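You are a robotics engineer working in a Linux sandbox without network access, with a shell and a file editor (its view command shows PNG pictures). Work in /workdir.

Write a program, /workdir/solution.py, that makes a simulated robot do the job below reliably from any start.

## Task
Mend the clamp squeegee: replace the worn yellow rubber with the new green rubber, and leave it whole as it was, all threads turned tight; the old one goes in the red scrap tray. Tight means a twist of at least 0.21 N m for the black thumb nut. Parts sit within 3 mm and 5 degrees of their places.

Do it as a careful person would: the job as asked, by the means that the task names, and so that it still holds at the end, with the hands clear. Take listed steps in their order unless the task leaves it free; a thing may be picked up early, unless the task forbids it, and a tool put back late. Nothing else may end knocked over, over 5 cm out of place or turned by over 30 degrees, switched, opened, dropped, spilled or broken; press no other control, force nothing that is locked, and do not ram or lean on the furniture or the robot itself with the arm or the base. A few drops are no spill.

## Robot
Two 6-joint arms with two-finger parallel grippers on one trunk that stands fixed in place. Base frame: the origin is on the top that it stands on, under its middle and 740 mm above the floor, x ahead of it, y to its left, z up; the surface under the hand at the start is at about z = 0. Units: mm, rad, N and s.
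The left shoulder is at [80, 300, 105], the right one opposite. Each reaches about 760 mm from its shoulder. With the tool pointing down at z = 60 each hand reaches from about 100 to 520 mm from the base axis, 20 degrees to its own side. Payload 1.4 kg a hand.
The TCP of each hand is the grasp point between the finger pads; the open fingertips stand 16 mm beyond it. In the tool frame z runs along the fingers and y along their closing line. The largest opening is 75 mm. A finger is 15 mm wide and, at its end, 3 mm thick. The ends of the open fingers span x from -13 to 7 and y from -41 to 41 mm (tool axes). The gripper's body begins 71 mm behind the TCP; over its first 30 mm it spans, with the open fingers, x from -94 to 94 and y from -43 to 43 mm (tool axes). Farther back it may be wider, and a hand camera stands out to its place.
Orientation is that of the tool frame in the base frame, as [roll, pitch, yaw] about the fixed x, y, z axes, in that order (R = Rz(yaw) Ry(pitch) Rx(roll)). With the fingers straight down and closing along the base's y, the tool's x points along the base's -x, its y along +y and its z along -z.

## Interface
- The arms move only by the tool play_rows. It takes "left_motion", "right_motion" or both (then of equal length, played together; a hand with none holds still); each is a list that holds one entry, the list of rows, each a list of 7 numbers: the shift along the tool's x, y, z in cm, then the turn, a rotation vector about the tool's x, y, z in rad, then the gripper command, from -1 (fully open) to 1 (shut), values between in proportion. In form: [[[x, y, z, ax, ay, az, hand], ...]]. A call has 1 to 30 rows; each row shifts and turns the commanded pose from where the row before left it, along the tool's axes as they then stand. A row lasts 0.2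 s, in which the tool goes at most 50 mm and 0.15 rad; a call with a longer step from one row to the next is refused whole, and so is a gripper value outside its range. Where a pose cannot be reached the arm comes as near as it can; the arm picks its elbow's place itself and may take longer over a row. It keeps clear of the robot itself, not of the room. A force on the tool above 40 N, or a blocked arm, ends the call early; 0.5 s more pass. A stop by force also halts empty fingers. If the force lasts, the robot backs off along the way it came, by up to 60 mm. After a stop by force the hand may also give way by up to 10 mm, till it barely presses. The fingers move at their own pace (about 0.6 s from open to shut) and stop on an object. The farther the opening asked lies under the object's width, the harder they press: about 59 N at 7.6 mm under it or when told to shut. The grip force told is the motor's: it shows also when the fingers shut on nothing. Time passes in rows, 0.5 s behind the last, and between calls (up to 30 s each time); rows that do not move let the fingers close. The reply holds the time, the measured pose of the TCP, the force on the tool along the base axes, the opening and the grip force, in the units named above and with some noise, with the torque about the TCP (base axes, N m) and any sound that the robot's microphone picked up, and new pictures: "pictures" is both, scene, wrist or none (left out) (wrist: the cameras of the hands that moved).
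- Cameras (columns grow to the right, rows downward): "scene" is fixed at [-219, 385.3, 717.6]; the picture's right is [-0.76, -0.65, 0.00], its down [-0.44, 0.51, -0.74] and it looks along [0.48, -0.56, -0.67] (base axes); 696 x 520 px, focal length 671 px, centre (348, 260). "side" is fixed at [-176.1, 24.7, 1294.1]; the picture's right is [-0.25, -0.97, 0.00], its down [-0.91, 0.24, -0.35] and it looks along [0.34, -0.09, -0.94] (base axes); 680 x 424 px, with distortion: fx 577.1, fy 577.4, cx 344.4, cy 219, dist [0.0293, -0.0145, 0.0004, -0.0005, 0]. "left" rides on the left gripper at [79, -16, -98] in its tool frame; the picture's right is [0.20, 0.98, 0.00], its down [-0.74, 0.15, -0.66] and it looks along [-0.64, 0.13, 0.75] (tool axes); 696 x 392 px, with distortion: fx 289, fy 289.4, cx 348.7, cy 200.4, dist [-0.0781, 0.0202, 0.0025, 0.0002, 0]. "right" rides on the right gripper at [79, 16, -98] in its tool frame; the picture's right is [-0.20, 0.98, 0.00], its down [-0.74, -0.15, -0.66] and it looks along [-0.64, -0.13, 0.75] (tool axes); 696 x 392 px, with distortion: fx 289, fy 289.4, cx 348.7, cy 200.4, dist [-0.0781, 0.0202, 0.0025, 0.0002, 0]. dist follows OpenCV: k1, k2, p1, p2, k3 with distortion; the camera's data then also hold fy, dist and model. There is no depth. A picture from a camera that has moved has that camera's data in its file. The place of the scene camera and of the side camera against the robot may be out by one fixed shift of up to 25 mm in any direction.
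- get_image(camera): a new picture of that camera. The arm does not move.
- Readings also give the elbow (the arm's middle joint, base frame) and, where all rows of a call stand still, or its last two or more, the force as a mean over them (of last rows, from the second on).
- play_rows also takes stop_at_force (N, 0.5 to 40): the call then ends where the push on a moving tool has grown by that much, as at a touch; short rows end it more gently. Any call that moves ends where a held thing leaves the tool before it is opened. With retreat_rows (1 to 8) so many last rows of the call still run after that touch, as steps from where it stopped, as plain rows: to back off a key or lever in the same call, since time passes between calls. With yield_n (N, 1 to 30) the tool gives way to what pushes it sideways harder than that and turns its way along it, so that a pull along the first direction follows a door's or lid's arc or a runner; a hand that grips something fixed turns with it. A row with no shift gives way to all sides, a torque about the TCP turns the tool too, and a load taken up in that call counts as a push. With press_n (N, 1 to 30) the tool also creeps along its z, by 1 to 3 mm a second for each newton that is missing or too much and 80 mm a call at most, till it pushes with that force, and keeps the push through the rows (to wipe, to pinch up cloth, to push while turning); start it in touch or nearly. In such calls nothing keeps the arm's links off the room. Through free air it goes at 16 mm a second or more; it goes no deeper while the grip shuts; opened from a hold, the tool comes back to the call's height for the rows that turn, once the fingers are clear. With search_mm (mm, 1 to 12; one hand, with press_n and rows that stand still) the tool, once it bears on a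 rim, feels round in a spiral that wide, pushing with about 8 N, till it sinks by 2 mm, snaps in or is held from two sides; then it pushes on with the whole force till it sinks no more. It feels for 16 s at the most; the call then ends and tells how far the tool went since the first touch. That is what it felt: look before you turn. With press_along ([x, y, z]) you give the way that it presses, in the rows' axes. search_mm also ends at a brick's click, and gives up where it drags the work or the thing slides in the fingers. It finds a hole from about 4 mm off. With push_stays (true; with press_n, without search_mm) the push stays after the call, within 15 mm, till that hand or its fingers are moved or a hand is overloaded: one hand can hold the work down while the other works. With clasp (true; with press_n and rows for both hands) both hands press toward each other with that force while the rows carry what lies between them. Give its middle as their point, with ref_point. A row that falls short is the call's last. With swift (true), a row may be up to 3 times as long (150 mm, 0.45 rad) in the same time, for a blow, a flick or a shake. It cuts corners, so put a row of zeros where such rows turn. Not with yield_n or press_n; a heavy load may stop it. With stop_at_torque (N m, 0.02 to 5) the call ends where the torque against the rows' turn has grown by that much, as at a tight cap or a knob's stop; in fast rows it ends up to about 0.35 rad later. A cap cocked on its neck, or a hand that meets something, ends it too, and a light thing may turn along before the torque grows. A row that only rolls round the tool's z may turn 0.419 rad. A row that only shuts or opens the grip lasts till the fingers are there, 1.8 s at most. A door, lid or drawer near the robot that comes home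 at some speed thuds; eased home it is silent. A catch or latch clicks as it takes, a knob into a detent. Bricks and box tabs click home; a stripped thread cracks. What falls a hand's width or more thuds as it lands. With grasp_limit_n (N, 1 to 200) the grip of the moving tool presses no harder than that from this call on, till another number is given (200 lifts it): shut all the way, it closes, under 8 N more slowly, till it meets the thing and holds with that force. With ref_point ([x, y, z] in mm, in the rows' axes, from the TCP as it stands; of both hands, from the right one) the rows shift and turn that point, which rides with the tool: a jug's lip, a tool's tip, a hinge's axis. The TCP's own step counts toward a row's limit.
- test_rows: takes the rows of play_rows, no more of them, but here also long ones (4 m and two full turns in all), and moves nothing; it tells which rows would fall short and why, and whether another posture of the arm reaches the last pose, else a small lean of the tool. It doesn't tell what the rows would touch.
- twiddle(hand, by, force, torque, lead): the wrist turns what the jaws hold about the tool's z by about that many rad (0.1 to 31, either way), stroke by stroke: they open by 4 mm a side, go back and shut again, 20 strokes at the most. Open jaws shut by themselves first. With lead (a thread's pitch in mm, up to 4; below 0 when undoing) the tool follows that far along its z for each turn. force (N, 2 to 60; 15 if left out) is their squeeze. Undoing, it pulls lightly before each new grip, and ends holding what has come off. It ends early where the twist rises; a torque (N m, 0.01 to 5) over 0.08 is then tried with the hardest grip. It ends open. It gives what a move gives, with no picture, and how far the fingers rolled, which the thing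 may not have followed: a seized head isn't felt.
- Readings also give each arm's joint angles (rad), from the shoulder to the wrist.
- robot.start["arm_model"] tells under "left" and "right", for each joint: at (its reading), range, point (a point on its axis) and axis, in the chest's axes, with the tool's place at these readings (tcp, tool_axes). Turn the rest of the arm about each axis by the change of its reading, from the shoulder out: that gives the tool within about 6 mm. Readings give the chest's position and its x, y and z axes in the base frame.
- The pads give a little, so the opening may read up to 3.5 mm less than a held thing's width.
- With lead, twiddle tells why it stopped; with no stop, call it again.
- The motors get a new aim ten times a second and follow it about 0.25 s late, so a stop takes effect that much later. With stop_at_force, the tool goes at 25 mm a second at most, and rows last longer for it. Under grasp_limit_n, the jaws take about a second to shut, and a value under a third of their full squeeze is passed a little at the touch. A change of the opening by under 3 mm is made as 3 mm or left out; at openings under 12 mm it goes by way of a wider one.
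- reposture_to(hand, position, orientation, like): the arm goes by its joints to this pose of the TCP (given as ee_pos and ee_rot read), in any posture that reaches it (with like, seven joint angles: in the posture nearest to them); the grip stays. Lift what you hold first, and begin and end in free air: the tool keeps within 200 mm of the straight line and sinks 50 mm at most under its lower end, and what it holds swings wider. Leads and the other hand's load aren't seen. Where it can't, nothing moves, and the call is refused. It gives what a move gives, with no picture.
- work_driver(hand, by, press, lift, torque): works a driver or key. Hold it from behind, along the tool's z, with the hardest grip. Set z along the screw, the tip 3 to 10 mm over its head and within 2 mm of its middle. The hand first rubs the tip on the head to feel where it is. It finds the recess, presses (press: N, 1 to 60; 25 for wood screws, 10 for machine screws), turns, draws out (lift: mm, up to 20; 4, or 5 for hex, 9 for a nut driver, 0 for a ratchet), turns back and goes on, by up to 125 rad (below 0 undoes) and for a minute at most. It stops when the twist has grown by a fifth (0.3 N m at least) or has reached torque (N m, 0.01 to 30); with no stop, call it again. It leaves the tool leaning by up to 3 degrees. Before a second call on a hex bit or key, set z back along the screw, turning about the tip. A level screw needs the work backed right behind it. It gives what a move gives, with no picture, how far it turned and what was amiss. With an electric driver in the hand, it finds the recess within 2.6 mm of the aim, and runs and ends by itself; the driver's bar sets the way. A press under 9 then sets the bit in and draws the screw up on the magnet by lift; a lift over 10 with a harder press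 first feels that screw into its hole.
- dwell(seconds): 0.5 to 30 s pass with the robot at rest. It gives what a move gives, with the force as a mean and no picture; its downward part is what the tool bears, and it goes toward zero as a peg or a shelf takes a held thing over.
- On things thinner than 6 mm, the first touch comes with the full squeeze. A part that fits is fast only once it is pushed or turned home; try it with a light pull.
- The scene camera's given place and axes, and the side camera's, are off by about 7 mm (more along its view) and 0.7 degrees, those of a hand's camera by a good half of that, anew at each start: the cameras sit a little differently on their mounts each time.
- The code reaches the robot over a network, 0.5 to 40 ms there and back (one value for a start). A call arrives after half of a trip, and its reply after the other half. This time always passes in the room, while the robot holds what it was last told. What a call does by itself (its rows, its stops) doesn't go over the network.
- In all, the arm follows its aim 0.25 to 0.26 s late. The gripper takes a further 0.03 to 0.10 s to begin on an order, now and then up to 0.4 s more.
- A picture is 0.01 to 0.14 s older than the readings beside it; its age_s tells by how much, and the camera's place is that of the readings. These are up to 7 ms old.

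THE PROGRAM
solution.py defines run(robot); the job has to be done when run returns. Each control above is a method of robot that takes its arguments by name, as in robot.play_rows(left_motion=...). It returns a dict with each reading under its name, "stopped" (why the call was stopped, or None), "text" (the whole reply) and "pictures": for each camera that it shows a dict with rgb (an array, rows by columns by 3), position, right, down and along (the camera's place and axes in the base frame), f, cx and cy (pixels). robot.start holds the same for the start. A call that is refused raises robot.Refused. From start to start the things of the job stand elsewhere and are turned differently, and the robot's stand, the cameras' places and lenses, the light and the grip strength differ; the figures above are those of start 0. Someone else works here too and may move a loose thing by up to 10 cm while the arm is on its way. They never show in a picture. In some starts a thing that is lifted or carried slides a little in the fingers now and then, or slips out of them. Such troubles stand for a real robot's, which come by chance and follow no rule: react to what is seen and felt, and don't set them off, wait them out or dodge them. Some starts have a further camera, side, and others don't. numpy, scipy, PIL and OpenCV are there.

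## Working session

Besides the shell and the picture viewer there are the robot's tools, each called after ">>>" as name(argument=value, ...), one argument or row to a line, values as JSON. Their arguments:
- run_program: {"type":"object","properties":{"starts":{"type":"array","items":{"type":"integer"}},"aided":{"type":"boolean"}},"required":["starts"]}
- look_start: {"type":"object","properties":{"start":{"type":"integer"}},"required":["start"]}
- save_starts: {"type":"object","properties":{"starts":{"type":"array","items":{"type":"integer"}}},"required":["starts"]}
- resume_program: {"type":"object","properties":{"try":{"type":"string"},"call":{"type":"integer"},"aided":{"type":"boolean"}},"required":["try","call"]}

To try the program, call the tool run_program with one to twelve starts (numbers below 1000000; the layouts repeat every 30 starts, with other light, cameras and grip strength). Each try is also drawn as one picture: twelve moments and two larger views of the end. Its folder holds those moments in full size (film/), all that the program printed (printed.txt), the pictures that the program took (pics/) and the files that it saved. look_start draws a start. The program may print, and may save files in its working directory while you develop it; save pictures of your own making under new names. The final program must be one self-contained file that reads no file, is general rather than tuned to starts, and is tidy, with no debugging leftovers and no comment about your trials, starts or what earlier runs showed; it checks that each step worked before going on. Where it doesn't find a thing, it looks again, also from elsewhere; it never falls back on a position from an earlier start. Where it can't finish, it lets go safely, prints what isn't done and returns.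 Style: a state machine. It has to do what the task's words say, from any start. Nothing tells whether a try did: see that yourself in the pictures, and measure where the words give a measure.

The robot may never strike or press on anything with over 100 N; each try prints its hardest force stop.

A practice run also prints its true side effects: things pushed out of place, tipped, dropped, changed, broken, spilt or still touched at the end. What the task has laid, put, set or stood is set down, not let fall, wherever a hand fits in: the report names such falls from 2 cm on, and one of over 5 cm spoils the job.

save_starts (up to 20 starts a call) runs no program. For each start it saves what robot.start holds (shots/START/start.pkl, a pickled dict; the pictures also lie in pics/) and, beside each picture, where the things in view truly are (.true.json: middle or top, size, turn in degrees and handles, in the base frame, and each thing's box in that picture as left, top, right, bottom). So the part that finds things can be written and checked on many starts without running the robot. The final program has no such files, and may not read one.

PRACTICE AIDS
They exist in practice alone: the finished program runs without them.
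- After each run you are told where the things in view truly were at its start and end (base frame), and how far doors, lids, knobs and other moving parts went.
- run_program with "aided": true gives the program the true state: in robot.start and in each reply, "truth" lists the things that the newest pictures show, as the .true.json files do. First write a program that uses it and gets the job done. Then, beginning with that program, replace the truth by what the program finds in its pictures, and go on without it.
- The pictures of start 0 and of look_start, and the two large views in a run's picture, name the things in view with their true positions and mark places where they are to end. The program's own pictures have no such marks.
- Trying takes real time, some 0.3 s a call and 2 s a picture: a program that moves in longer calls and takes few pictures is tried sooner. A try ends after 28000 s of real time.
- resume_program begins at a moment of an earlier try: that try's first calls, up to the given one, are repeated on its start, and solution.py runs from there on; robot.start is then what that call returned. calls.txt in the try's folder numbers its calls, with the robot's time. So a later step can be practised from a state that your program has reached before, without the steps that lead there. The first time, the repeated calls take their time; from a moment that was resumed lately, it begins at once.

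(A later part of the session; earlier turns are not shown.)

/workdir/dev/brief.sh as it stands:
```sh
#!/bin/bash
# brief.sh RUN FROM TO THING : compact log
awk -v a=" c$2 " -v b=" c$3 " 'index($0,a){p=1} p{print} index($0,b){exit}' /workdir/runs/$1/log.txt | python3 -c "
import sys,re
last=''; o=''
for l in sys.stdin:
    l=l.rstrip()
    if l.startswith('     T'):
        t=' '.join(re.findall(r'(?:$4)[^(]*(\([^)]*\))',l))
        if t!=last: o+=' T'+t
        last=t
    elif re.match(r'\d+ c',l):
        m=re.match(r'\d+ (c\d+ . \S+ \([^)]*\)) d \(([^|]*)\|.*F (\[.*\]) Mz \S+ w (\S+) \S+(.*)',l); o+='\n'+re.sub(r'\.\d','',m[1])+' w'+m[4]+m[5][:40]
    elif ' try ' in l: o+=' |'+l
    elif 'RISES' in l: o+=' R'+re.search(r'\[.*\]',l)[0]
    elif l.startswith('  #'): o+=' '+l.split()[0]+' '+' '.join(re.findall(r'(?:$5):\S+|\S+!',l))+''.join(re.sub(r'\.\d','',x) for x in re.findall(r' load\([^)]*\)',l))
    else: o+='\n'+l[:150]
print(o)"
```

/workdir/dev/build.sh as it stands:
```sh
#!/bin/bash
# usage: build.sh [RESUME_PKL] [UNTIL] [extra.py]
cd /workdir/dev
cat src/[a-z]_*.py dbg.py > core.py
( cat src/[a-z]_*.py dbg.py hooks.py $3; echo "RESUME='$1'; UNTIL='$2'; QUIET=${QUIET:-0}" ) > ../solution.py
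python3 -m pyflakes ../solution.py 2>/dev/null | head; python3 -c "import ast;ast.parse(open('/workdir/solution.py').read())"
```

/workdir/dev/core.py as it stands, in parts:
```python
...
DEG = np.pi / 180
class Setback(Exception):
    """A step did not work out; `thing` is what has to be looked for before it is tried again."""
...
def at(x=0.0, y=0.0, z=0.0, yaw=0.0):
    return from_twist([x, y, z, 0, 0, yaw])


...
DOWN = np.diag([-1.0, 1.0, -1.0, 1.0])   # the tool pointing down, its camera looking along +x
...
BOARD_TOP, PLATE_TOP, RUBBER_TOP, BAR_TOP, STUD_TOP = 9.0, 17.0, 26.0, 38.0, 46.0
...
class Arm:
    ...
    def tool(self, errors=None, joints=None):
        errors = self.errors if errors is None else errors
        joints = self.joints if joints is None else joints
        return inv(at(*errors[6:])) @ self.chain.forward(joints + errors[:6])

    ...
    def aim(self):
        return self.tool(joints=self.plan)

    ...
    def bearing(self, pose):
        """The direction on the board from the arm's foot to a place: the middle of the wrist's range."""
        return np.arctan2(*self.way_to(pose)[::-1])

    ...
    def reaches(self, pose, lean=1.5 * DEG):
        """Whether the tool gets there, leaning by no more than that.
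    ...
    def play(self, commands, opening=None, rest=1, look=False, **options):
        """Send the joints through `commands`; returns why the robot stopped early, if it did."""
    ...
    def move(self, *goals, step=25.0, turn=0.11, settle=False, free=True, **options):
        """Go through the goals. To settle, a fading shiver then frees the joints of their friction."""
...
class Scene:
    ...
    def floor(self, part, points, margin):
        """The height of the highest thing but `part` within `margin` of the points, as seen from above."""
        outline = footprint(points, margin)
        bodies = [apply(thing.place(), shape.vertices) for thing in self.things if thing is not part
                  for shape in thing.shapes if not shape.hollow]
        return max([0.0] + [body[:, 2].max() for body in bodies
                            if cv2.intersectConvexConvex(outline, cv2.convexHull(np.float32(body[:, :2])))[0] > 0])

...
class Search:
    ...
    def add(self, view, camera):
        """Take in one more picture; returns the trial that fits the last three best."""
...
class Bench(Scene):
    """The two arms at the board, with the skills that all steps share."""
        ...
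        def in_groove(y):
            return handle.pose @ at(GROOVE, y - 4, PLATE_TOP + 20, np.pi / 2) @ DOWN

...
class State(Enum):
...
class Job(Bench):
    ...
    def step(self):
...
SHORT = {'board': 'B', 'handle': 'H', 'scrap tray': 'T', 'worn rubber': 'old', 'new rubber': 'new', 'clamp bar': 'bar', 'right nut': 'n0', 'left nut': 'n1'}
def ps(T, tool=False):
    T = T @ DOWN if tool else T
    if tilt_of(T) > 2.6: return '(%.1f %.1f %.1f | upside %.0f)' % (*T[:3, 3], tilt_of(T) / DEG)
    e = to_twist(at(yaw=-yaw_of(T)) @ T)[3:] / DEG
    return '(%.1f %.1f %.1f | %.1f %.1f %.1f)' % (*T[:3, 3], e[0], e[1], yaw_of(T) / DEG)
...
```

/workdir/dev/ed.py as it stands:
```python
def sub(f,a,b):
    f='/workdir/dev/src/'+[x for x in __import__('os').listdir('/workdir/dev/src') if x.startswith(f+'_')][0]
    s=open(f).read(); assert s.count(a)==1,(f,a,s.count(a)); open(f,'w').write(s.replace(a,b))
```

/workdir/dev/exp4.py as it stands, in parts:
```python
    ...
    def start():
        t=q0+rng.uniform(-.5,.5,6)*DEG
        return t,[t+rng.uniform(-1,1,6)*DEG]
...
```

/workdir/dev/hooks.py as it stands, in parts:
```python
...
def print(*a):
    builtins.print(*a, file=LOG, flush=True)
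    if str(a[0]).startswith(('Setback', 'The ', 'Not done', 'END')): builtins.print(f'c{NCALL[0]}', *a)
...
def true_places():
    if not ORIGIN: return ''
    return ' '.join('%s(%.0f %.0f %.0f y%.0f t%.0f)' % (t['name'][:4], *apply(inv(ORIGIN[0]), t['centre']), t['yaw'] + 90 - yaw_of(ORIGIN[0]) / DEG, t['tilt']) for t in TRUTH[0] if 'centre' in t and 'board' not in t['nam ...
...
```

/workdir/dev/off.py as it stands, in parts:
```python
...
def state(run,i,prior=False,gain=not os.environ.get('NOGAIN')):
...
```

```bash
cd /workdir/dev && ./brief.sh 034_start129 232 305 'clam|sque' 'bar|H' | cut -c1-260; grep -l "open_and_rise.* w 26" ../runs/032_*/log.txt | while read f; do echo $f; grep -B6 -A3 "open_and_rise.* w 26" $f | cut -c1-200; done
```

```text
c232 r find/travel (-19 -11 125 | 0 -0 25) w74.9 #0 H:0.86 bar:0.99 T(31 -10 23 y-1 t0) (37 -1 28 y0 t0)
c245 r shove/travel (31 111 80 | 0 -0 90) w0.0 #1 H:0.79 bar:0.98
c246 r shove/align (32 108 36 | -0 0 89) w0.0 #2 H:0.91 bar:0.94
c247 r pick/shove (32 8 34 | -0 -1 90) w0.0
c248 r pick/shove (30 14 78 | 0 -0 89) w0.0
Setback (lift off the clamp bar): the clamp bar had to be pushed out of the groove
===== RECOVER call 248
c249 r empty_hand/open_and_rise (30 14 79 | 0 -0 89) w40.0
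c250 r empty_hand/open_and_rise (32 13 81 | -0 -0 89) w40.0
===== REMOVE_BAR call 250
c252 r find/travel (-20 -100 123 | -0 0 11) w74.9 #3 H:0.84 bar:0.28 T(31 -96 23 y0 t0) (37 -1 28 y0 t0) |  try lead bar:0.99 [0.99] m6.24 (32.1 -96.9 17.1 | 0.1 -0.9 0.3)
c255 r find/travel (-19 -96 125 | -0 -0 52) w74.9 #4 H:0.77 bar:0.29 |  try lead bar:0.88 [0.92 0.84] m5.35 (32.0 -97.2 17.3 | 0.2 -1.2 0.1) |  #5 try bar:0.88 [0.92 0.84] m5.35 (32.0 -97.2 17.3 | 0.2 -1.2 0.1)
c267 r shove/travel (29 -227 78 | 0 0 89) w0.0 #6 
Setback (lift off the clamp bar): the handle is not where it was
===== RECOVER call 267
c268 r empty_hand/open_and_rise (30 -225 78 | 0 -0 90) w40.0
c269 r empty_hand/open_and_rise (30 -224 79 | 0 -0 90) w40.0
===== REMOVE_BAR call 269
c271 r find/travel (-20 -0 126 | -0 -0 29) w74.9 #7 H:0.90 bar:0.83
c283 r shove/travel (33 -227 79 | 0 -0 89) w0.0 #8 
c284 r shove/align (31 -226 46 | -0 0 90) w0.0
Setback (lift off the clamp bar): the handle is hemmed in
===== RECOVER call 284
c285 r empty_hand/open_and_rise (46 -226 48 | -4 0 90) w39.7
c286 r empty_hand/open_and_rise (45 -226 71 | -3 0 90) w40.0
c287 r empty_hand/open_and_rise (46 -226 79 | -3 0 90) w40.0
===== REMOVE_BAR call 287
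c289 r find/travel (-20 -0 127 | 0 -0 29) w74.9 #9 H:0.93 bar:0.86
c302 r shove/travel (31 -227 76 | 0 -0 90) w0.0 #10 
c303 r shove/align (32 -226 47 | -0 0 90) w0.0
Setback (lift off the clamp bar): the handle is hemmed in
===== RECOVER call 303
c304 r empty_hand/open_and_rise (39 -226 47 | -2 0 90) w40.0
c305 r empty_hand/open_and_rise (38 -225 73 | -1 0 90) w40.0
../runs/032_start128/log.txt
371 c180 r park/set_down (-99.7 45.6 30.2 | -0.1 9.6 86.6) d (-0.8 -0.0 6.5 | -0.0 -0.3 -0.2) F [-0.4  1.5  8.3] Mz -0.01 w 26.3 52.1  
  #36 (-100.2 45.2 30.9 | -0.0 9.7 86.7) B:0.94 H:0.98 old:0.70 bar:1.00 n1:0.78 s6 load(-100.6 45.2 13.6 | -2.0 -0.0 -92.3) in(-0.6 0.4 2.4 | -1.8 9.6 -178.7) H(-0.3 -0.4 -0.0 | -0.0 -0.0 -0.2)
     T new (-21 325 22 y90 t0) clam(-1 0 32 y0 t0) blac(-100 47 17 y162 t4) blac(-73 -48 17 y21 t0) worn(-11 -1 22 y0 t0) sque(37 -0 28 y0 t0) red (-19 -269 20 y90 t0)
373 c181 r park/set_down (-99.8 44.9 30.4 | -0.2 9.8 86.7) d (-2.3 0.1 10.6 | -0.2 -0.1 -0.1) F [-0.5  1.1  9.8] Mz 0.04 w 26.3 52.0  
  #37 (-100.3 45.1 30.8 | -0.2 9.8 86.8) B:0.96 H:0.92 old:0.70 bar:1.00 n1:0.75 s2 load(-100.7 45.1 13.3 | -1.7 -0.2 -92.2) in(-0.5 0.5 2.2 | -1.7 9.5 -178.8) H(-0.4 -0.3 -0.0 | -0.0 -0.0 -0.2)
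     T new (-21 325 22 y90 t0) clam(-1 0 32 y0 t0) blac(-100 47 17 y162 t4) blac(-73 -48 17 y21 t0) worn(-11 -1 22 y0 t0) sque(37 -0 28 y0 t0) red (-19 -269 20 y90 t0)
376 c182 r empty_hand/open_and_rise (-100.6 44.8 31.5 | -0.3 9.8 86.5) d (-1.1 0.3 4.8 | -0.1 0.1 -0.2) F [-0.1  0.4  1.6] Mz 0.04 w 26.3 52.2  
377 c183 r empty_hand/open_and_rise (-98.8 47.3 29.7 | -0.8 9.2 86.6) d (1.7 -1.3 3.5 | -0.6 -0.6 -0.2) F [0.1 0.4 0.4] Mz -0.03 w 42.5 0.1  
381 c184 r empty_hand/open_and_rise (-98.0 47.2 78.1 | -0.7 9.2 86.6) d (0.3 -0.8 -1.8 | 0.1 -0.0 -0.0) F [-0.2 -0.3 -0.4] Mz 0.01 w 42.5 0.0  
===== UNDO_LEFT_NUT call 184
```

```bash
cd /workdir/dev && cat > e1.py <<'E'
from ed import sub
sub('f', '''            if way * shift > 20 and self.floor(part, beyond, 5) < PLATE_TOP and all(
                    arm.reaches(in_groove(y), 8 * DEG) for y in (start, end)):
''', '''            if (way * shift > 20 and abs(start) < 145 and self.floor(part, beyond, 5) < PLATE_TOP
                    and all(arm.reaches(in_groove(y), 8 * DEG) for y in (start, end))):
''')
E
python e1.py; ./build.sh /workdir/runs/032_start129/cp_230_REMOVE_BAR.pkl SCRAP_OLD
```

```text
(no output)
```

>>> resume_program(
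  try="032_start129",
  call=230,
  aided=true,
)

```text
start 129: the program ran to its end; ended at 487 s after 46 calls; force stops 0; side effects: none; picture: runs/035_start129/film.png
truly, at the start (base frame, mm): new green rubber middle [291.0, 209.0, 22.0], turned 4.0 degrees; clamp bar middle [334.0, -114.0, 32.0], turned -86.0 degrees; black thumb nut middle [330.0, -54.0, 46.0], turned -86.0 degrees; black thumb nut middle [338.0, -174.0, 46.0], turned -86.0 degrees; worn yellow rubber middle [324.0, -115.0, 21.0], turned -86.0 degrees; red scrap tray top [333.0, -385.0, 13.0], turned 4.0 degrees; red scrap tray middle [333.0, -385.0, 20.0], turned 4.0 degrees; squeegee handle middle [371.0, -111.0, 28.0], turned -86.0 degrees; squeegee board middle [314.0, -116.0, 9.0], turned -86.0 degrees; squeegee leaflet middle [578.0, -2.0, 133.0], turned -90.0 degrees
truly, at the end (base frame, mm): new green rubber middle [291.0, 208.0, 22.0], turned 4.0 degrees; clamp bar middle [325.0, -279.0, 15.0], turned -177.0 degrees; black thumb nut middle [262.0, -105.0, 17.0], turned -73.0 degrees; black thumb nut middle [266.0, -164.0, 17.0], turned -17.0 degrees; worn yellow rubber middle [323.0, -115.0, 22.0], turned -86.0 degrees; red scrap tray top [333.0, -385.0, 13.0], turned 4.0 degrees; red scrap tray middle [333.0, -385.0, 20.0], turned 4.0 degrees; squeegee board middle [314.0, -116.0, 9.0], turned -86.0 degrees; squeegee handle middle [371.0, -112.0, 28.0], turned -86.0 degrees; squeegee leaflet middle [578.0, -2.0, 133.0], turned -90.0 degrees
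c248 Setback (lift off the clamp bar): the clamp bar had to be pushed out of the groove
```

```bash
cd /workdir/dev && cat > x5.py <<'E'
# deliberate drops into the groove
SEED, CHANCE = 5, {"bar": 0.7, "new": 0.0, "old": 0.0, "n0": 0.6, "n1": 0.6}
RNG, JOB, DONE = [None], [None], set()
_carry = Bench.carry
def carry2(self, arm, goal):
    part = arm.load; name = SHORT[part.name]; key = (self.interrupted, name); rng = RNG[0]
    if key not in DONE and arm is self.right:
        DONE.add(key)
        if rng.random() < CHANCE[name]:
            x, y = rng.uniform(24, 40), rng.uniform(-1, 1) * (20 if name == 'bar' else 75)
            place = at(x, y, 0, rng.normal() * 0.02) if name == 'bar' else at(x, y, 0, arm.bearing(at(x, y))) @ DOWN @ part.pose
            _carry(self, arm, place)
            if name == 'bar' and rng.random() < 0.5: arm.move(at(z=10) @ arm.aim())
            arm.play([], opening=arm.width + 14, rest=2); arm.play([], opening=3, look=True)
            print('The DROP', name, ps(arm.tool(), 1), [x for x in true_places().replace(') ', ')|').split('|') if x[:3] == {'bar': 'cla'}.get(name, 'bla')])
            raise Setback('the held thing left the tool')
    return _carry(self, arm, goal)
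Bench.carry = carry2
def main(job):
    JOB[0] = job; RNG[0] = np.random.default_rng([SEED, int(job.robot.start['pictures']['left']['rgb'].sum())])
    while job.state not in (State.DONE, State.FAILED): job.step()
    print('END', job.state.name, {k.name: v for k, v in job.setbacks.items() if v})
E
./build.sh "" "" x5.py
```

```text
(no output)
```

>>> run_program(
  starts=[136,137,138,139,150,151,152,153],
  aided=true,
)

```text
start 136: the program ran to its end; ended at 1401 s after 757 calls; force stops 0; side effects: none; picture: runs/036_start136/film.png
truly, at the start (base frame, mm): new green rubber middle [324.0, 234.0, 22.0], turned 3.0 degrees; clamp bar middle [358.0, -90.0, 32.0], turned -87.0 degrees; black thumb nut middle [355.0, -30.0, 46.0], turned -87.0 degrees; black thumb nut middle [361.0, -150.0, 46.0], turned -87.0 degrees; worn yellow rubber middle [348.0, -91.0, 21.0], turned -87.0 degrees; red scrap tray top [350.0, -361.0, 13.0], turned 3.0 degrees; red scrap tray middle [350.0, -361.0, 20.0], turned 3.0 degrees; squeegee handle middle [395.0, -89.0, 28.0], turned -87.0 degrees; squeegee board middle [338.0, -91.0, 9.0], turned -87.0 degrees; squeegee leaflet middle [606.0, -103.0, 133.0], turned -91.0 degrees
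truly, at the end (base frame, mm): new green rubber middle [347.0, -92.0, 21.0], turned -87.0 degrees; clamp bar middle [357.0, -90.0, 32.0], turned -88.0 degrees; black thumb nut middle [355.0, -31.0, 46.0], turned 56.0 degrees; black thumb nut middle [360.0, -151.0, 46.0], turned 21.0 degrees; worn yellow rubber middle [349.0, -363.0, 18.0], turned -178.0 degrees; red scrap tray top [350.0, -361.0, 13.0], turned 3.0 degrees; red scrap tray middle [350.0, -361.0, 20.0], turned 3.0 degrees; squeegee handle middle [395.0, -89.0, 28.0], turned -88.0 degrees; squeegee board middle [338.0, -91.0, 9.0], turned -87.0 degrees; squeegee leaflet middle [606.0, -103.0, 133.0], turned -91.0 degrees
c67 The DROP n0 (35.1 41.2 71.0 | -0.4 -0.7 35.8) ['blac(0 59 46 y0 t0)', 'blac(32 43 25 y21 t0)']
c67 Setback (take off the right nut): the held thing left the tool
c89 Setback (take off the right nut): the right nut is not where it was
c178 The DROP n1 (33.8 -65.5 66.7 | 0.7 0.1 20.5) ['blac(34 -67 31 y3 t90)', 'blac(-71 -44 17 y56 t0)']
c178 Setback (take off the left nut): the held thing left the tool
c229 The DROP bar (34.3 -1.3 76.3 | 0.2 -0.5 90.4) ['clam(31 2 23 y0 t0)']
c229 Setback (lift off the clamp bar): the held thing left the tool
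c250 Setback (lift off the clamp bar): the clamp bar is hemmed in
c274 Setback (lift off the clamp bar): the clamp bar had to be pushed out of the groove
c375 Setback (put the new rubber on the studs): the right arm stopped in row 10 (right hand): the held thing left the tool; the commanded pose is now the measured one
c401 Setback (put the new rubber on the studs): the right arm stopped in row 15 (right hand): the held thing left the tool; the commanded pose is now the measured one
c460 The DROP bar (29.3 -9.0 80.0 | 0.8 -0.3 88.2) ['clam(32 -4 23 y0 t0)']
c460 Setback (put the clamp bar back): the held thing left the tool
c495 Setback (put the clamp bar back): the clamp bar had to be pushed out of the groove
c673 The left nut is tight at 0.35 N m.
c742 The right nut is tight at 0.42 N m.
c757 The squeegee is mended.
c757 END DONE {'UNDO_RIGHT_NUT': 2, 'UNDO_LEFT_NUT': 1, 'REMOVE_BAR': 3, 'FIT_NEW': 2, 'FIT_BAR': 2}

start 137: the program ran to its end; ended at 3053 s after 1061 calls; force stops 0; side effects: none; picture: runs/036_start137/film.png
truly, at the start (base frame, mm): new green rubber middle [292.0, 199.0, 22.0], turned -2.0 degrees; clamp bar middle [298.0, -127.0, 32.0], turned -92.0 degrees; black thumb nut middle [301.0, -67.0, 46.0], turned -92.0 degrees; black thumb nut middle [296.0, -187.0, 46.0], turned -92.0 degrees; worn yellow rubber middle [288.0, -126.0, 21.0], turned -92.0 degrees; red scrap tray top [267.0, -396.0, 13.0], turned -2.0 degrees; red scrap tray middle [267.0, -396.0, 20.0], turned -2.0 degrees; squeegee handle middle [336.0, -128.0, 28.0], turned -92.0 degrees; squeegee leaflet middle [545.0, -116.0, 133.0], turned -94.0 degrees; squeegee board middle [278.0, -126.0, 9.0], turned -92.0 degrees
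truly, at the end (base frame, mm): new green rubber middle [288.0, -126.0, 22.0], turned -93.0 degrees; clamp bar middle [298.0, -126.0, 32.0], turned -92.0 degrees; black thumb nut middle [234.0, -105.0, 18.0], turned -71.0 degrees; black thumb nut middle [157.0, -148.0, 17.0], turned -124.0 degrees; worn yellow rubber middle [220.0, -190.0, 27.0], turned -79.0 degrees; red scrap tray top [243.0, -165.0, 33.0], turned 101.0 degrees; squeegee handle middle [336.0, -127.0, 28.0], turned -92.0 degrees; red scrap tray middle [240.0, -165.0, 39.0], turned 101.0 degrees; squeegee leaflet middle [545.0, -116.0, 133.0], turned -94.0 degrees; squeegee board middle [279.0, -126.0, 9.0], turned -92.0 degrees
c69 The DROP n0 (35.8 20.3 67.4 | -1.0 -0.0 38.6) ['blac(-0 59 46 y0 t0)', 'blac(30 29 25 y-19 t180)']
c69 Setback (take off the right nut): the held thing left the tool
c190 The DROP bar (32.5 14.1 64.4 | -0.5 -0.0 90.6) ['clam(30 20 23 y0 t0)']
c190 Setback (lift off the clamp bar): the held thing left the tool
c212 Setback (lift off the clamp bar): the clamp bar is hemmed in
c232 Setback (lift off the clamp bar): the clamp bar is hemmed in
c256 Setback (lift off the clamp bar): the clamp bar had to be pushed out of the groove
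c386 The DROP bar (40.2 -3.0 65.7 | 0.8 0.2 89.6) ['clam(23 3 29 y0 t154)']
c386 Setback (put the clamp bar back): the held thing left the tool
c421 Setback (put the clamp bar back): the clamp bar had to be pushed out of the groove
c518 The DROP n0 (28.4 -39.4 78.3 | -0.3 1.3 29.5) ['blac(-70 16 17 y18 t0)', 'blac(31 -14 31 y165 t90)']
c518 Setback (start the right nut): the held thing left the tool
c549 Setback (start the right nut): the right nut had to be pushed out of the groove
c585 Setback (start the right nut): the right nut does not come to rest
c668 Setback (start the right nut): the right nut is not where it was
c712 Setback (start the right nut): the right nut is hemmed in
c758 Setback (start the right nut): the right nut is hemmed in
c804 Setback (start the right nut): the right nut is hemmed in
c842 Setback (start the right nut): the right nut is hemmed in
c881 Setback (start the right nut): the right nut is hemmed in
c923 Setback (start the right nut): the right nut is not where it was
c967 Setback (start the right nut): the right nut is hemmed in
c1012 Setback (start the right nut): the right nut is hemmed in
c1057 Setback (start the right nut): the right nut is hemmed in
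c1061 Not done: start the right nut; start the left nut; tighten the left nut; tighten the right nut; check the mended squeegee
c1061 END FAILED {'UNDO_RIGHT_NUT': 1, 'REMOVE_BAR': 4, 'FIT_BAR': 2, 'START_RIGHT_NUT': 13}

start 138: the program ran to its end; ended at 3780 s after 1077 calls; force stops 0; side effects: none; picture: runs/036_start138/film.png
truly, at the start (base frame, mm): new green rubber middle [295.0, 196.0, 22.0], turned 0.0 degrees; clamp bar middle [315.0, -129.0, 32.0], turned -90.0 degrees; black thumb nut middle [315.0, -69.0, 46.0], turned -90.0 degrees; black thumb nut middle [315.0, -189.0, 46.0], turned -90.0 degrees; worn yellow rubber middle [305.0, -129.0, 21.0], turned -90.0 degrees; red scrap tray top [296.0, -399.0, 13.0], turned 0.0 degrees; red scrap tray middle [296.0, -399.0, 20.0], turned 0.0 degrees; squeegee handle middle [353.0, -129.0, 28.0], turned -90.0 degrees; squeegee board middle [295.0, -129.0, 9.0], turned -90.0 degrees; squeegee leaflet middle [571.0, -79.0, 133.0], turned -92.0 degrees
truly, at the end (base frame, mm): new green rubber middle [306.0, -128.0, 22.0], turned -90.0 degrees; clamp bar middle [316.0, -128.0, 32.0], turned -90.0 degrees; black thumb nut middle [236.0, -58.0, 17.0], turned 94.0 degrees; black thumb nut middle [315.0, -189.0, 52.0], turned -145.0 degrees; worn yellow rubber middle [170.0, -111.0, 25.0], turned -17.0 degrees; red scrap tray top [198.0, -93.0, 25.0], turned 163.0 degrees; squeegee handle middle [353.0, -129.0, 28.0], turned -90.0 degrees; squeegee board middle [296.0, -129.0, 9.0], turned -90.0 degrees; squeegee leaflet middle [571.0, -79.0, 133.0], turned -92.0 degrees; red scrap tray middle [197.0, -93.0, 32.0], turned 163.0 degrees
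c164 The DROP bar (37.5 -9.4 76.3 | 0.4 -0.7 90.4) ['clam(25 -3 31 y1 t90)']
c164 Setback (lift off the clamp bar): the held thing left the tool
c291 The DROP bar (33.7 -4.7 63.9 | 0.1 0.9 89.2) ['clam(31 1 23 y-1 t180)']
c291 Setback (put the clamp bar back): the held thing left the tool
c313 Setback (put the clamp bar back): the clamp bar is hemmed in
c344 Setback (put the clamp bar back): the clamp bar is hemmed in
c379 Setback (put the clamp bar back): the clamp bar had to be pushed out of the groove
c459 The DROP n0 (33.9 35.8 67.2 | 0.1 0.0 35.4) ['blac(-70 13 17 y18 t0)', 'blac(37 9 31 y-34 t66)']
c459 Setback (start the right nut): the held thing left the tool
c489 Setback (start the right nut): the right nut had to be pushed out of the groove
c543 Setback (start the right nut): the right nut does not come to rest
c622 Setback (start the right nut): the right nut is hemmed in
c677 Setback (start the right nut): the right nut is hemmed in
c709 Setback (start the right nut): the right nut is hemmed in
c751 Setback (start the right nut): the right nut cannot be lined up with
c825 Setback (start the right nut): the right nut is hemmed in
c915 Setback (start the right nut): the right arm stopped in row 9 (right hand): the held thing left the tool; the commanded pose is now the measured one
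c956 Setback (start the right nut): the right nut is nowhere to be seen
c1008 Setback (start the right nut): the right nut is not where it was
c1039 Setback (start the right nut): the right nut is nowhere to be seen
c1073 Setback (start the right nut): the right nut is not where it was
c1077 Not done: start the right nut; start the left nut; tighten the left nut; tighten the right nut; check the mended squeegee
c1077 END FAILED {'REMOVE_BAR': 1, 'FIT_BAR': 4, 'START_RIGHT_NUT': 13}

start 139: the program ran to its end; ended at 6319 s after 1586 calls; force stops 0; side effects: none; picture: runs/036_start139/film.png
truly, at the start (base frame, mm): new green rubber middle [322.0, 203.0, 22.0], turned -4.0 degrees; clamp bar middle [322.0, -123.0, 32.0], turned -94.0 degrees; black thumb nut middle [325.0, -63.0, 46.0], turned -94.0 degrees; black thumb nut middle [318.0, -183.0, 46.0], turned -94.0 degrees; worn yellow rubber middle [312.0, -122.0, 21.0], turned -94.0 degrees; red scrap tray top [285.0, -391.0, 13.0], turned -4.0 degrees; red scrap tray middle [285.0, -391.0, 20.0], turned -4.0 degrees; squeegee handle middle [359.0, -125.0, 28.0], turned -94.0 degrees; squeegee leaflet middle [574.0, -160.0, 133.0], turned -95.0 degrees; squeegee board middle [302.0, -121.0, 9.0], turned -94.0 degrees
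truly, at the end (base frame, mm): new green rubber middle [312.0, -121.0, 22.0], turned -94.0 degrees; clamp bar middle [322.0, -121.0, 32.0], turned -94.0 degrees; black thumb nut middle [118.0, -250.0, 8.0], turned -57.0 degrees; black thumb nut middle [294.0, -151.0, 53.0], turned 78.0 degrees; worn yellow rubber middle [178.0, -107.0, 34.0], turned -32.0 degrees; red scrap tray top [242.0, -124.0, 32.0], turned 144.0 degrees; squeegee handle middle [359.0, -124.0, 28.0], turned -93.0 degrees; squeegee leaflet middle [574.0, -160.0, 133.0], turned -95.0 degrees; squeegee board middle [302.0, -121.0, 9.0], turned -94.0 degrees; red scrap tray middle [240.0, -124.0, 39.0], turned 144.0 degrees
6 Setback (lift off the clamp bar): the held thing left the tool
c271 Setback (lift off the clamp bar): the clamp bar had to be pushed out of the groove
c355 Setback (put the new rubber on the studs): the left arm stopped in row 1 (left hand): the held thing left the tool; the commanded pose is now the measured one
c406 The DROP bar (34.5 5.2 76.5 | 0.5 -0.4 91.2) ['clam(31 11 23 y1 t0)']
c406 Setback (put the clamp bar back): the held thing left the tool
c432 Setback (put the clamp bar back): the clamp bar had to be pushed out of the groove
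c532 The DROP n0 (26.5 5.5 74.0 | 0.4 0.7 35.0) ['blac(-74 7 23 y272 t90)', 'blac(28 10 31 y36 t90)']
c532 Setback (start the right nut): the held thing left the tool
c558 Setback (start the right nut): the right nut is hemmed in
c581 Setback (start the right nut): the right nut is hemmed in
c608 Setback (start the right nut): the right nut had to be pushed out of the groove
c662 Setback (start the right nut): the right nut does not come to rest
c754 Setback (start the right nut): the right nut is nowhere to be seen
c802 Setback (start the right nut): the right nut is hemmed in
c853 Setback (start the right nut): the right nut is hemmed in
c894 Setback (start the right nut): the right nut cannot be lined up with
c930 Setback (start the right nut): the right nut cannot be lined up with
c1047 Setback (start the left nut): the left nut is nowhere to be seen
c1086 Setback (start the left nut): the left nut is nowhere to be seen
c1123 Setback (start the left nut): the left nut is not where it was
c1169 Setback (start the left nut): the left nut is nowhere to be seen
c1208 Setback (start the left nut): the left nut is nowhere to be seen
c1247 Setback (start the left nut): the left nut is nowhere to be seen
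c1292 Setback (start the left nut): the left nut is not in the fingers
c1363 Setback (start the left nut): the left nut is nowhere to be seen
c1406 Setback (start the left nut): the left nut is nowhere to be seen
c1449 Setback (start the left nut): the left nut is nowhere to be seen
c1492 Setback (start the left nut): the left nut is nowhere to be seen
c1539 Setback (start the left nut): the left nut is nowhere to be seen
c1582 Setback (start the left nut): the left nut is nowhere to be seen
c1586 Not done: start the left nut; tighten the left nut; tighten the right nut; check the mended squeegee
c1586 END FAILED {'UNDO_LEFT_NUT': 4, 'REMOVE_BAR': 2, 'FIT_NEW': 1, 'FIT_BAR': 2, 'START_RIGHT_NUT': 10, 'START_LEFT_NUT': 13}

start 150: the program ran to its end; ended at 3835 s after 1191 calls; force stops 0; side effects: none; picture: runs/036_start150/film.png
truly, at the start (base frame, mm): new green rubber middle [296.0, 210.0, 22.0], turned -2.0 degrees; clamp bar middle [306.0, -115.0, 32.0], turned -92.0 degrees; black thumb nut middle [308.0, -55.0, 46.0], turned -92.0 degrees; black thumb nut middle [304.0, -175.0, 46.0], turned -92.0 degrees; worn yellow rubber middle [296.0, -115.0, 21.0], turned -92.0 degrees; red scrap tray top [277.0, -384.0, 13.0], turned -2.0 degrees; red scrap tray middle [277.0, -384.0, 20.0], turned -2.0 degrees; squeegee handle middle [343.0, -116.0, 28.0], turned -92.0 degrees; squeegee board middle [286.0, -115.0, 9.0], turned -92.0 degrees; squeegee leaflet middle [543.0, -64.0, 133.0], turned -91.0 degrees
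truly, at the end (base frame, mm): new green rubber middle [295.0, -114.0, 22.0], turned -92.0 degrees; clamp bar middle [305.0, -114.0, 32.0], turned -92.0 degrees; black thumb nut middle [311.0, -334.0, 25.0], turned 84.0 degrees; black thumb nut middle [345.0, -71.0, 31.0], turned 54.0 degrees; worn yellow rubber middle [335.0, -223.0, 46.0], turned 84.0 degrees; red scrap tray top [315.0, -226.0, 40.0], turned -99.0 degrees; red scrap tray middle [315.0, -227.0, 47.0], turned -99.0 degrees; squeegee handle middle [343.0, -117.0, 28.0], turned -92.0 degrees; squeegee board middle [286.0, -115.0, 9.0], turned -92.0 degrees; squeegee leaflet middle [543.0, -64.0, 133.0], turned -91.0 degrees
0.2 40.5) ['blac(-1 59 46 y0 t0)', 'blac(36 42 31 y-6 t90)']
c70 Setback (take off the right nut): the held thing left the tool
c91 Setback (take off the right nut): the right nut is not where it was
c106 Setback (take off the right nut): the right nut is hemmed in
c125 Setback (take off the right nut): the right nut had to be pushed out of the groove
c197 The DROP n1 (35.2 -36.3 66.1 | -0.0 -0.0 29.1) ['blac(28 -34 31 y0 t90)', 'blac(54 -198 23 y6 t90)']
c197 Setback (take off the left nut): the held thing left the tool
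c216 Setback (take off the left nut): the left nut is not where it was
c234 Setback (take off the left nut): the left nut is not where it was
c262 The DROP bar (27.3 -21.8 74.4 | -0.0 -0.1 88.8) ['clam(31 -17 27 y-1 t19)']
c262 Setback (lift off the clamp bar): the held thing left the tool
c284 Setback (lift off the clamp bar): the handle is not where it was
c306 Setback (lift off the clamp bar): the clamp bar had to be pushed out of the groove
c438 The DROP bar (39.4 -23.2 74.2 | 0.8 0.0 89.3) ['clam(20 -17 30 y0 t143)']
c438 Setback (put the clamp bar back): the held thing left the tool
c468 Setback (put the clamp bar back): the clamp bar had to be pushed out of the groove
c502 Setback (put the clamp bar back): the clamp bar is hemmed in
c605 The DROP n0 (37.3 12.0 79.9 | -0.9 0.2 36.4) ['blac(-71 24 17 y97 t0)', 'blac(37 38 31 y125 t63)']
c605 Setback (start the right nut): the held thing left the tool
c656 Setback (start the right nut): the handle is not where it was
c701 Setback (start the right nut): the handle is not where it was
c740 Setback (start the right nut): the handle is not where it was
c810 Setback (start the right nut): the right nut is not where it was
c855 Setback (start the right nut): the right nut is not where it was
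c922 Setback (start the right nut): the right nut is hemmed in
c963 Setback (start the right nut): the right nut cannot be lined up with
c1019 Setback (start the right nut): the right nut is not where it was
c1054 Setback (start the right nut): the handle is not where it was
c1111 Setback (start the right nut): the handle is hemmed in
c1115 Setback (empty the hands): the right hand does not come free
c1186 Setback (start the right nut): the handle is not where it was
c1191 Not done: start the right nut; start the left nut; tighten the left nut; tighten the right nut; check the mended squeegee
c1191 END FAILED {'UNDO_RIGHT_NUT': 4, 'UNDO_LEFT_NUT': 3, 'REMOVE_BAR': 3, 'FIT_BAR': 3, 'START_RIGHT_NUT': 13}

start 151: the program ran to its end; ended at 1702 s after 885 calls; force stops 0; side effects: none; picture: runs/036_start151/film.png
truly, at the start (base frame, mm): new green rubber middle [308.0, 170.0, 22.0], turned -5.0 degrees; clamp bar middle [299.0, -156.0, 32.0], turned -95.0 degrees; black thumb nut middle [305.0, -96.0, 46.0], turned -95.0 degrees; black thumb nut middle [294.0, -215.0, 46.0], turned -95.0 degrees; worn yellow rubber middle [289.0, -155.0, 21.0], turned -95.0 degrees; red scrap tray top [255.0, -423.0, 13.0], turned -5.0 degrees; squeegee handle middle [337.0, -159.0, 28.0], turned -95.0 degrees; squeegee leaflet middle [562.0, -199.0, 133.0], turned -97.0 degrees; red scrap tray middle [255.0, -423.0, 20.0], turned -5.0 degrees; squeegee board middle [279.0, -154.0, 9.0], turned -95.0 degrees
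truly, at the end (base frame, mm): new green rubber middle [289.0, -154.0, 21.0], turned -96.0 degrees; clamp bar middle [298.0, -156.0, 32.0], turned -96.0 degrees; black thumb nut middle [305.0, -95.0, 46.0], turned -3.0 degrees; black thumb nut middle [293.0, -215.0, 46.0], turned 102.0 degrees; worn yellow rubber middle [256.0, -423.0, 18.0], turned 175.0 degrees; red scrap tray top [255.0, -423.0, 13.0], turned -5.0 degrees; squeegee handle middle [337.0, -159.0, 28.0], turned -96.0 degrees; squeegee leaflet middle [562.0, -199.0, 133.0], turned -97.0 degrees; red scrap tray middle [255.0, -423.0, 20.0], turned -5.0 degrees; squeegee board middle [279.0, -154.0, 9.0], turned -95.0 degrees
c71 The DROP n0 (34.2 -52.5 67.6 | -0.8 -0.0 24.0) ['blac(-0 59 46 y0 t0)', 'blac(29 -46 31 y-9 t90)']
c71 Setback (take off the right nut): the held thing left the tool
c88 Setback (take off the right nut): the right nut is not where it was
c102 Setback (take off the right nut): the right nut is hemmed in
c117 Setback (take off the right nut): the right nut is hemmed in
c131 Setback (take off the right nut): the right nut is hemmed in
c147 Setback (take off the right nut): the right nut is hemmed in
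c161 Setback (take off the right nut): the right nut is hemmed in
c175 Setback (take off the right nut): the right nut is hemmed in
c190 Setback (take off the right nut): the right nut is not where it was
c205 Setback (take off the right nut): the right nut is hemmed in
c228 Setback (take off the right nut): the right nut had to be pushed out of the groove
c301 The DROP n1 (25.6 -21.6 65.9 | -0.7 0.5 29.2) ['blac(28 -21 25 y-4 t0)', 'blac(16 -187 23 y-2 t90)']
c301 Setback (take off the left nut): the held thing left the tool
c322 Setback (take off the left nut): the left nut had to be pushed out of the groove
c370 The DROP bar (28.0 16.9 72.0 | 0.7 -0.9 91.8) ['clam(32 22 23 y0 t0)']
c370 Setback (lift off the clamp bar): the held thing left the tool
c395 Setback (lift off the clamp bar): the clamp bar had to be pushed out of the groove
c447 Setback (lay the worn rubber in the scrap tray): the right arm stopped in row 7 (right hand): the held thing left the tool; the commanded pose is now the measured one
c623 The DROP n1 (35.6 -41.8 68.7 | 0.4 -0.2 24.5) ['blac(29 -13 31 y110 t90)', 'blac(-1 -60 51 y38 t0)']
c623 Setback (start the left nut): the held thing left the tool
c649 Setback (start the left nut): the left nut is hemmed in
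c677 Setback (start the left nut): the left nut is hemmed in
c704 Setback (start the left nut): the left nut had to be pushed out of the groove
c809 The left nut is tight at 0.36 N m.
c870 The right nut is tight at 0.35 N m.
c885 The squeegee is mended.
c885 END DONE {'UNDO_RIGHT_NUT': 11, 'UNDO_LEFT_NUT': 2, 'REMOVE_BAR': 2, 'SCRAP_OLD': 1, 'START_LEFT_NUT': 4}

start 152: the program ran to its end; ended at 1259 s after 730 calls; force stops 0; side effects: none; picture: runs/036_start152/film.png
truly, at the start (base frame, mm): new green rubber middle [310.0, 148.0, 22.0], turned -5.0 degrees; clamp bar middle [301.0, -178.0, 32.0], turned -95.0 degrees; black thumb nut middle [306.0, -118.0, 46.0], turned -95.0 degrees; black thumb nut middle [295.0, -238.0, 46.0], turned -95.0 degrees; worn yellow rubber middle [291.0, -177.0, 21.0], turned -95.0 degrees; red scrap tray top [256.0, -445.0, 13.0], turned -5.0 degrees; squeegee handle middle [338.0, -181.0, 28.0], turned -95.0 degrees; squeegee leaflet middle [558.0, -199.0, 133.0], turned -92.0 degrees; squeegee board middle [281.0, -176.0, 9.0], turned -95.0 degrees; red scrap tray middle [256.0, -445.0, 20.0], turned -5.0 degrees
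truly, at the end (base frame, mm): new green rubber middle [291.0, -175.0, 21.0], turned -96.0 degrees; clamp bar middle [301.0, -177.0, 32.0], turned -95.0 degrees; black thumb nut middle [307.0, -117.0, 46.0], turned -140.0 degrees; black thumb nut middle [294.0, -237.0, 46.0], turned -10.0 degrees; worn yellow rubber middle [256.0, -446.0, 18.0], turned 175.0 degrees; red scrap tray top [256.0, -445.0, 13.0], turned -5.0 degrees; squeegee handle middle [338.0, -181.0, 28.0], turned -96.0 degrees; squeegee leaflet middle [558.0, -199.0, 133.0], turned -92.0 degrees; squeegee board middle [280.0, -176.0, 9.0], turned -95.0 degrees; red scrap tray middle [256.0, -445.0, 20.0], turned -5.0 degrees
c136 The DROP n1 (34.2 11.5 68.4 | -0.1 -0.1 30.1) ['blac(36 14 30 y4 t56)', 'blac(-72 -46 17 y27 t0)']
c136 Setback (take off the left nut): the held thing left the tool
c153 Setback (take off the left nut): the left nut is not where it was
c292 The DROP bar (35.7 -15.3 75.2 | 0.2 -0.6 88.8) ['clam(31 -11 23 y0 t0)']
c292 Setback (put the clamp bar back): the held thing left the tool
c314 Setback (put the clamp bar back): the clamp bar is hemmed in
c348 Setback (put the clamp bar back): the clamp bar had to be pushed out of the groove
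c452 The DROP n1 (28.6 1.4 67.8 | 0.4 -0.5 28.2) ['blac(28 -1 25 y74 t0)', 'blac(-2 -61 51 y-71 t0)']
c452 Setback (start the left nut): the held thing left the tool
c475 Setback (start the left nut): the left nut had to be pushed out of the groove
c512 Setback (start the left nut): the right arm fell short of its aim
c648 The left nut is tight at 0.36 N m.
c712 The right nut is tight at 0.42 N m.
c730 The squeegee is mended.
c730 END DONE {'UNDO_LEFT_NUT': 2, 'FIT_BAR': 3, 'START_LEFT_NUT': 3}

start 153: the program ran to its end; ended at 1412 s after 761 calls; force stops 0; side effects: none; picture: runs/036_start153/film.png
truly, at the start (base frame, mm): new green rubber middle [291.0, 215.0, 22.0], turned 5.0 degrees; clamp bar middle [342.0, -107.0, 32.0], turned -85.0 degrees; black thumb nut middle [336.0, -47.0, 46.0], turned -85.0 degrees; black thumb nut middle [348.0, -166.0, 46.0], turned -85.0 degrees; worn yellow rubber middle [332.0, -108.0, 21.0], turned -85.0 degrees; red scrap tray top [348.0, -377.0, 13.0], turned 5.0 degrees; red scrap tray middle [348.0, -377.0, 20.0], turned 5.0 degrees; squeegee handle middle [380.0, -103.0, 28.0], turned -85.0 degrees; squeegee board middle [322.0, -109.0, 9.0], turned -85.0 degrees; squeegee leaflet middle [604.0, -110.0, 133.0], turned -85.0 degrees
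truly, at the end (base frame, mm): new green rubber middle [333.0, -107.0, 21.0], turned -85.0 degrees; clamp bar middle [342.0, -106.0, 32.0], turned -85.0 degrees; black thumb nut middle [337.0, -47.0, 46.0], turned 86.0 degrees; black thumb nut middle [347.0, -166.0, 46.0], turned 111.0 degrees; worn yellow rubber middle [348.0, -378.0, 18.0], turned -175.0 degrees; red scrap tray top [348.0, -378.0, 13.0], turned 5.0 degrees; red scrap tray middle [348.0, -378.0, 20.0], turned 5.0 degrees; squeegee handle middle [380.0, -103.0, 28.0], turned -85.0 degrees; squeegee board middle [322.0, -109.0, 9.0], turned -85.0 degrees; squeegee leaflet middle [604.0, -110.0, 133.0], turned -85.0 degrees
c139 The DROP n1 (28.6 -59.0 66.0 | -0.2 0.2 18.0) ['blac(32 -57 25 y-2 t0)', 'blac(-69 -47 17 y23 t0)']
c139 Setback (take off the left nut): the held thing left the tool
c187 The DROP bar (34.6 3.7 76.7 | 0.3 -0.6 89.8) ['clam(32 9 23 y0 t0)']
c187 Setback (lift off the clamp bar): the held thing left the tool
c208 Setback (lift off the clamp bar): the clamp bar is hemmed in
c226 Setback (lift off the clamp bar): the clamp bar is hemmed in
c247 Setback (lift off the clamp bar): the clamp bar had to be pushed out of the groove
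c371 The DROP bar (38.5 -2.1 65.5 | 0.8 0.2 90.0) ['clam(25 3 31 y1 t90)']
c371 Setback (put the clamp bar back): the held thing left the tool
c400 Setback (put the clamp bar back): the clamp bar had to be pushed out of the groove
c476 The DROP n0 (34.7 -57.2 66.2 | 0.1 -0.4 17.5) ['blac(-70 14 17 y29 t0)', 'blac(35 -58 31 y-5 t90)']
c476 Setback (start the right nut): the held thing left the tool
c565 The DROP n1 (32.2 39.3 66.1 | -0.2 -0.7 31.6) ['blac(31 38 31 y-6 t90)', 'blac(-0 -61 51 y33 t0)']
c565 Setback (start the left nut): the held thing left the tool
c686 The left nut is tight at 0.39 N m.
c746 The right nut is tight at 0.36 N m.
c761 The squeegee is mended.
c761 END DONE {'UNDO_LEFT_NUT': 1, 'REMOVE_BAR': 4, 'FIT_BAR': 2, 'START_RIGHT_NUT': 1, 'START_LEFT_NUT': 1}
```

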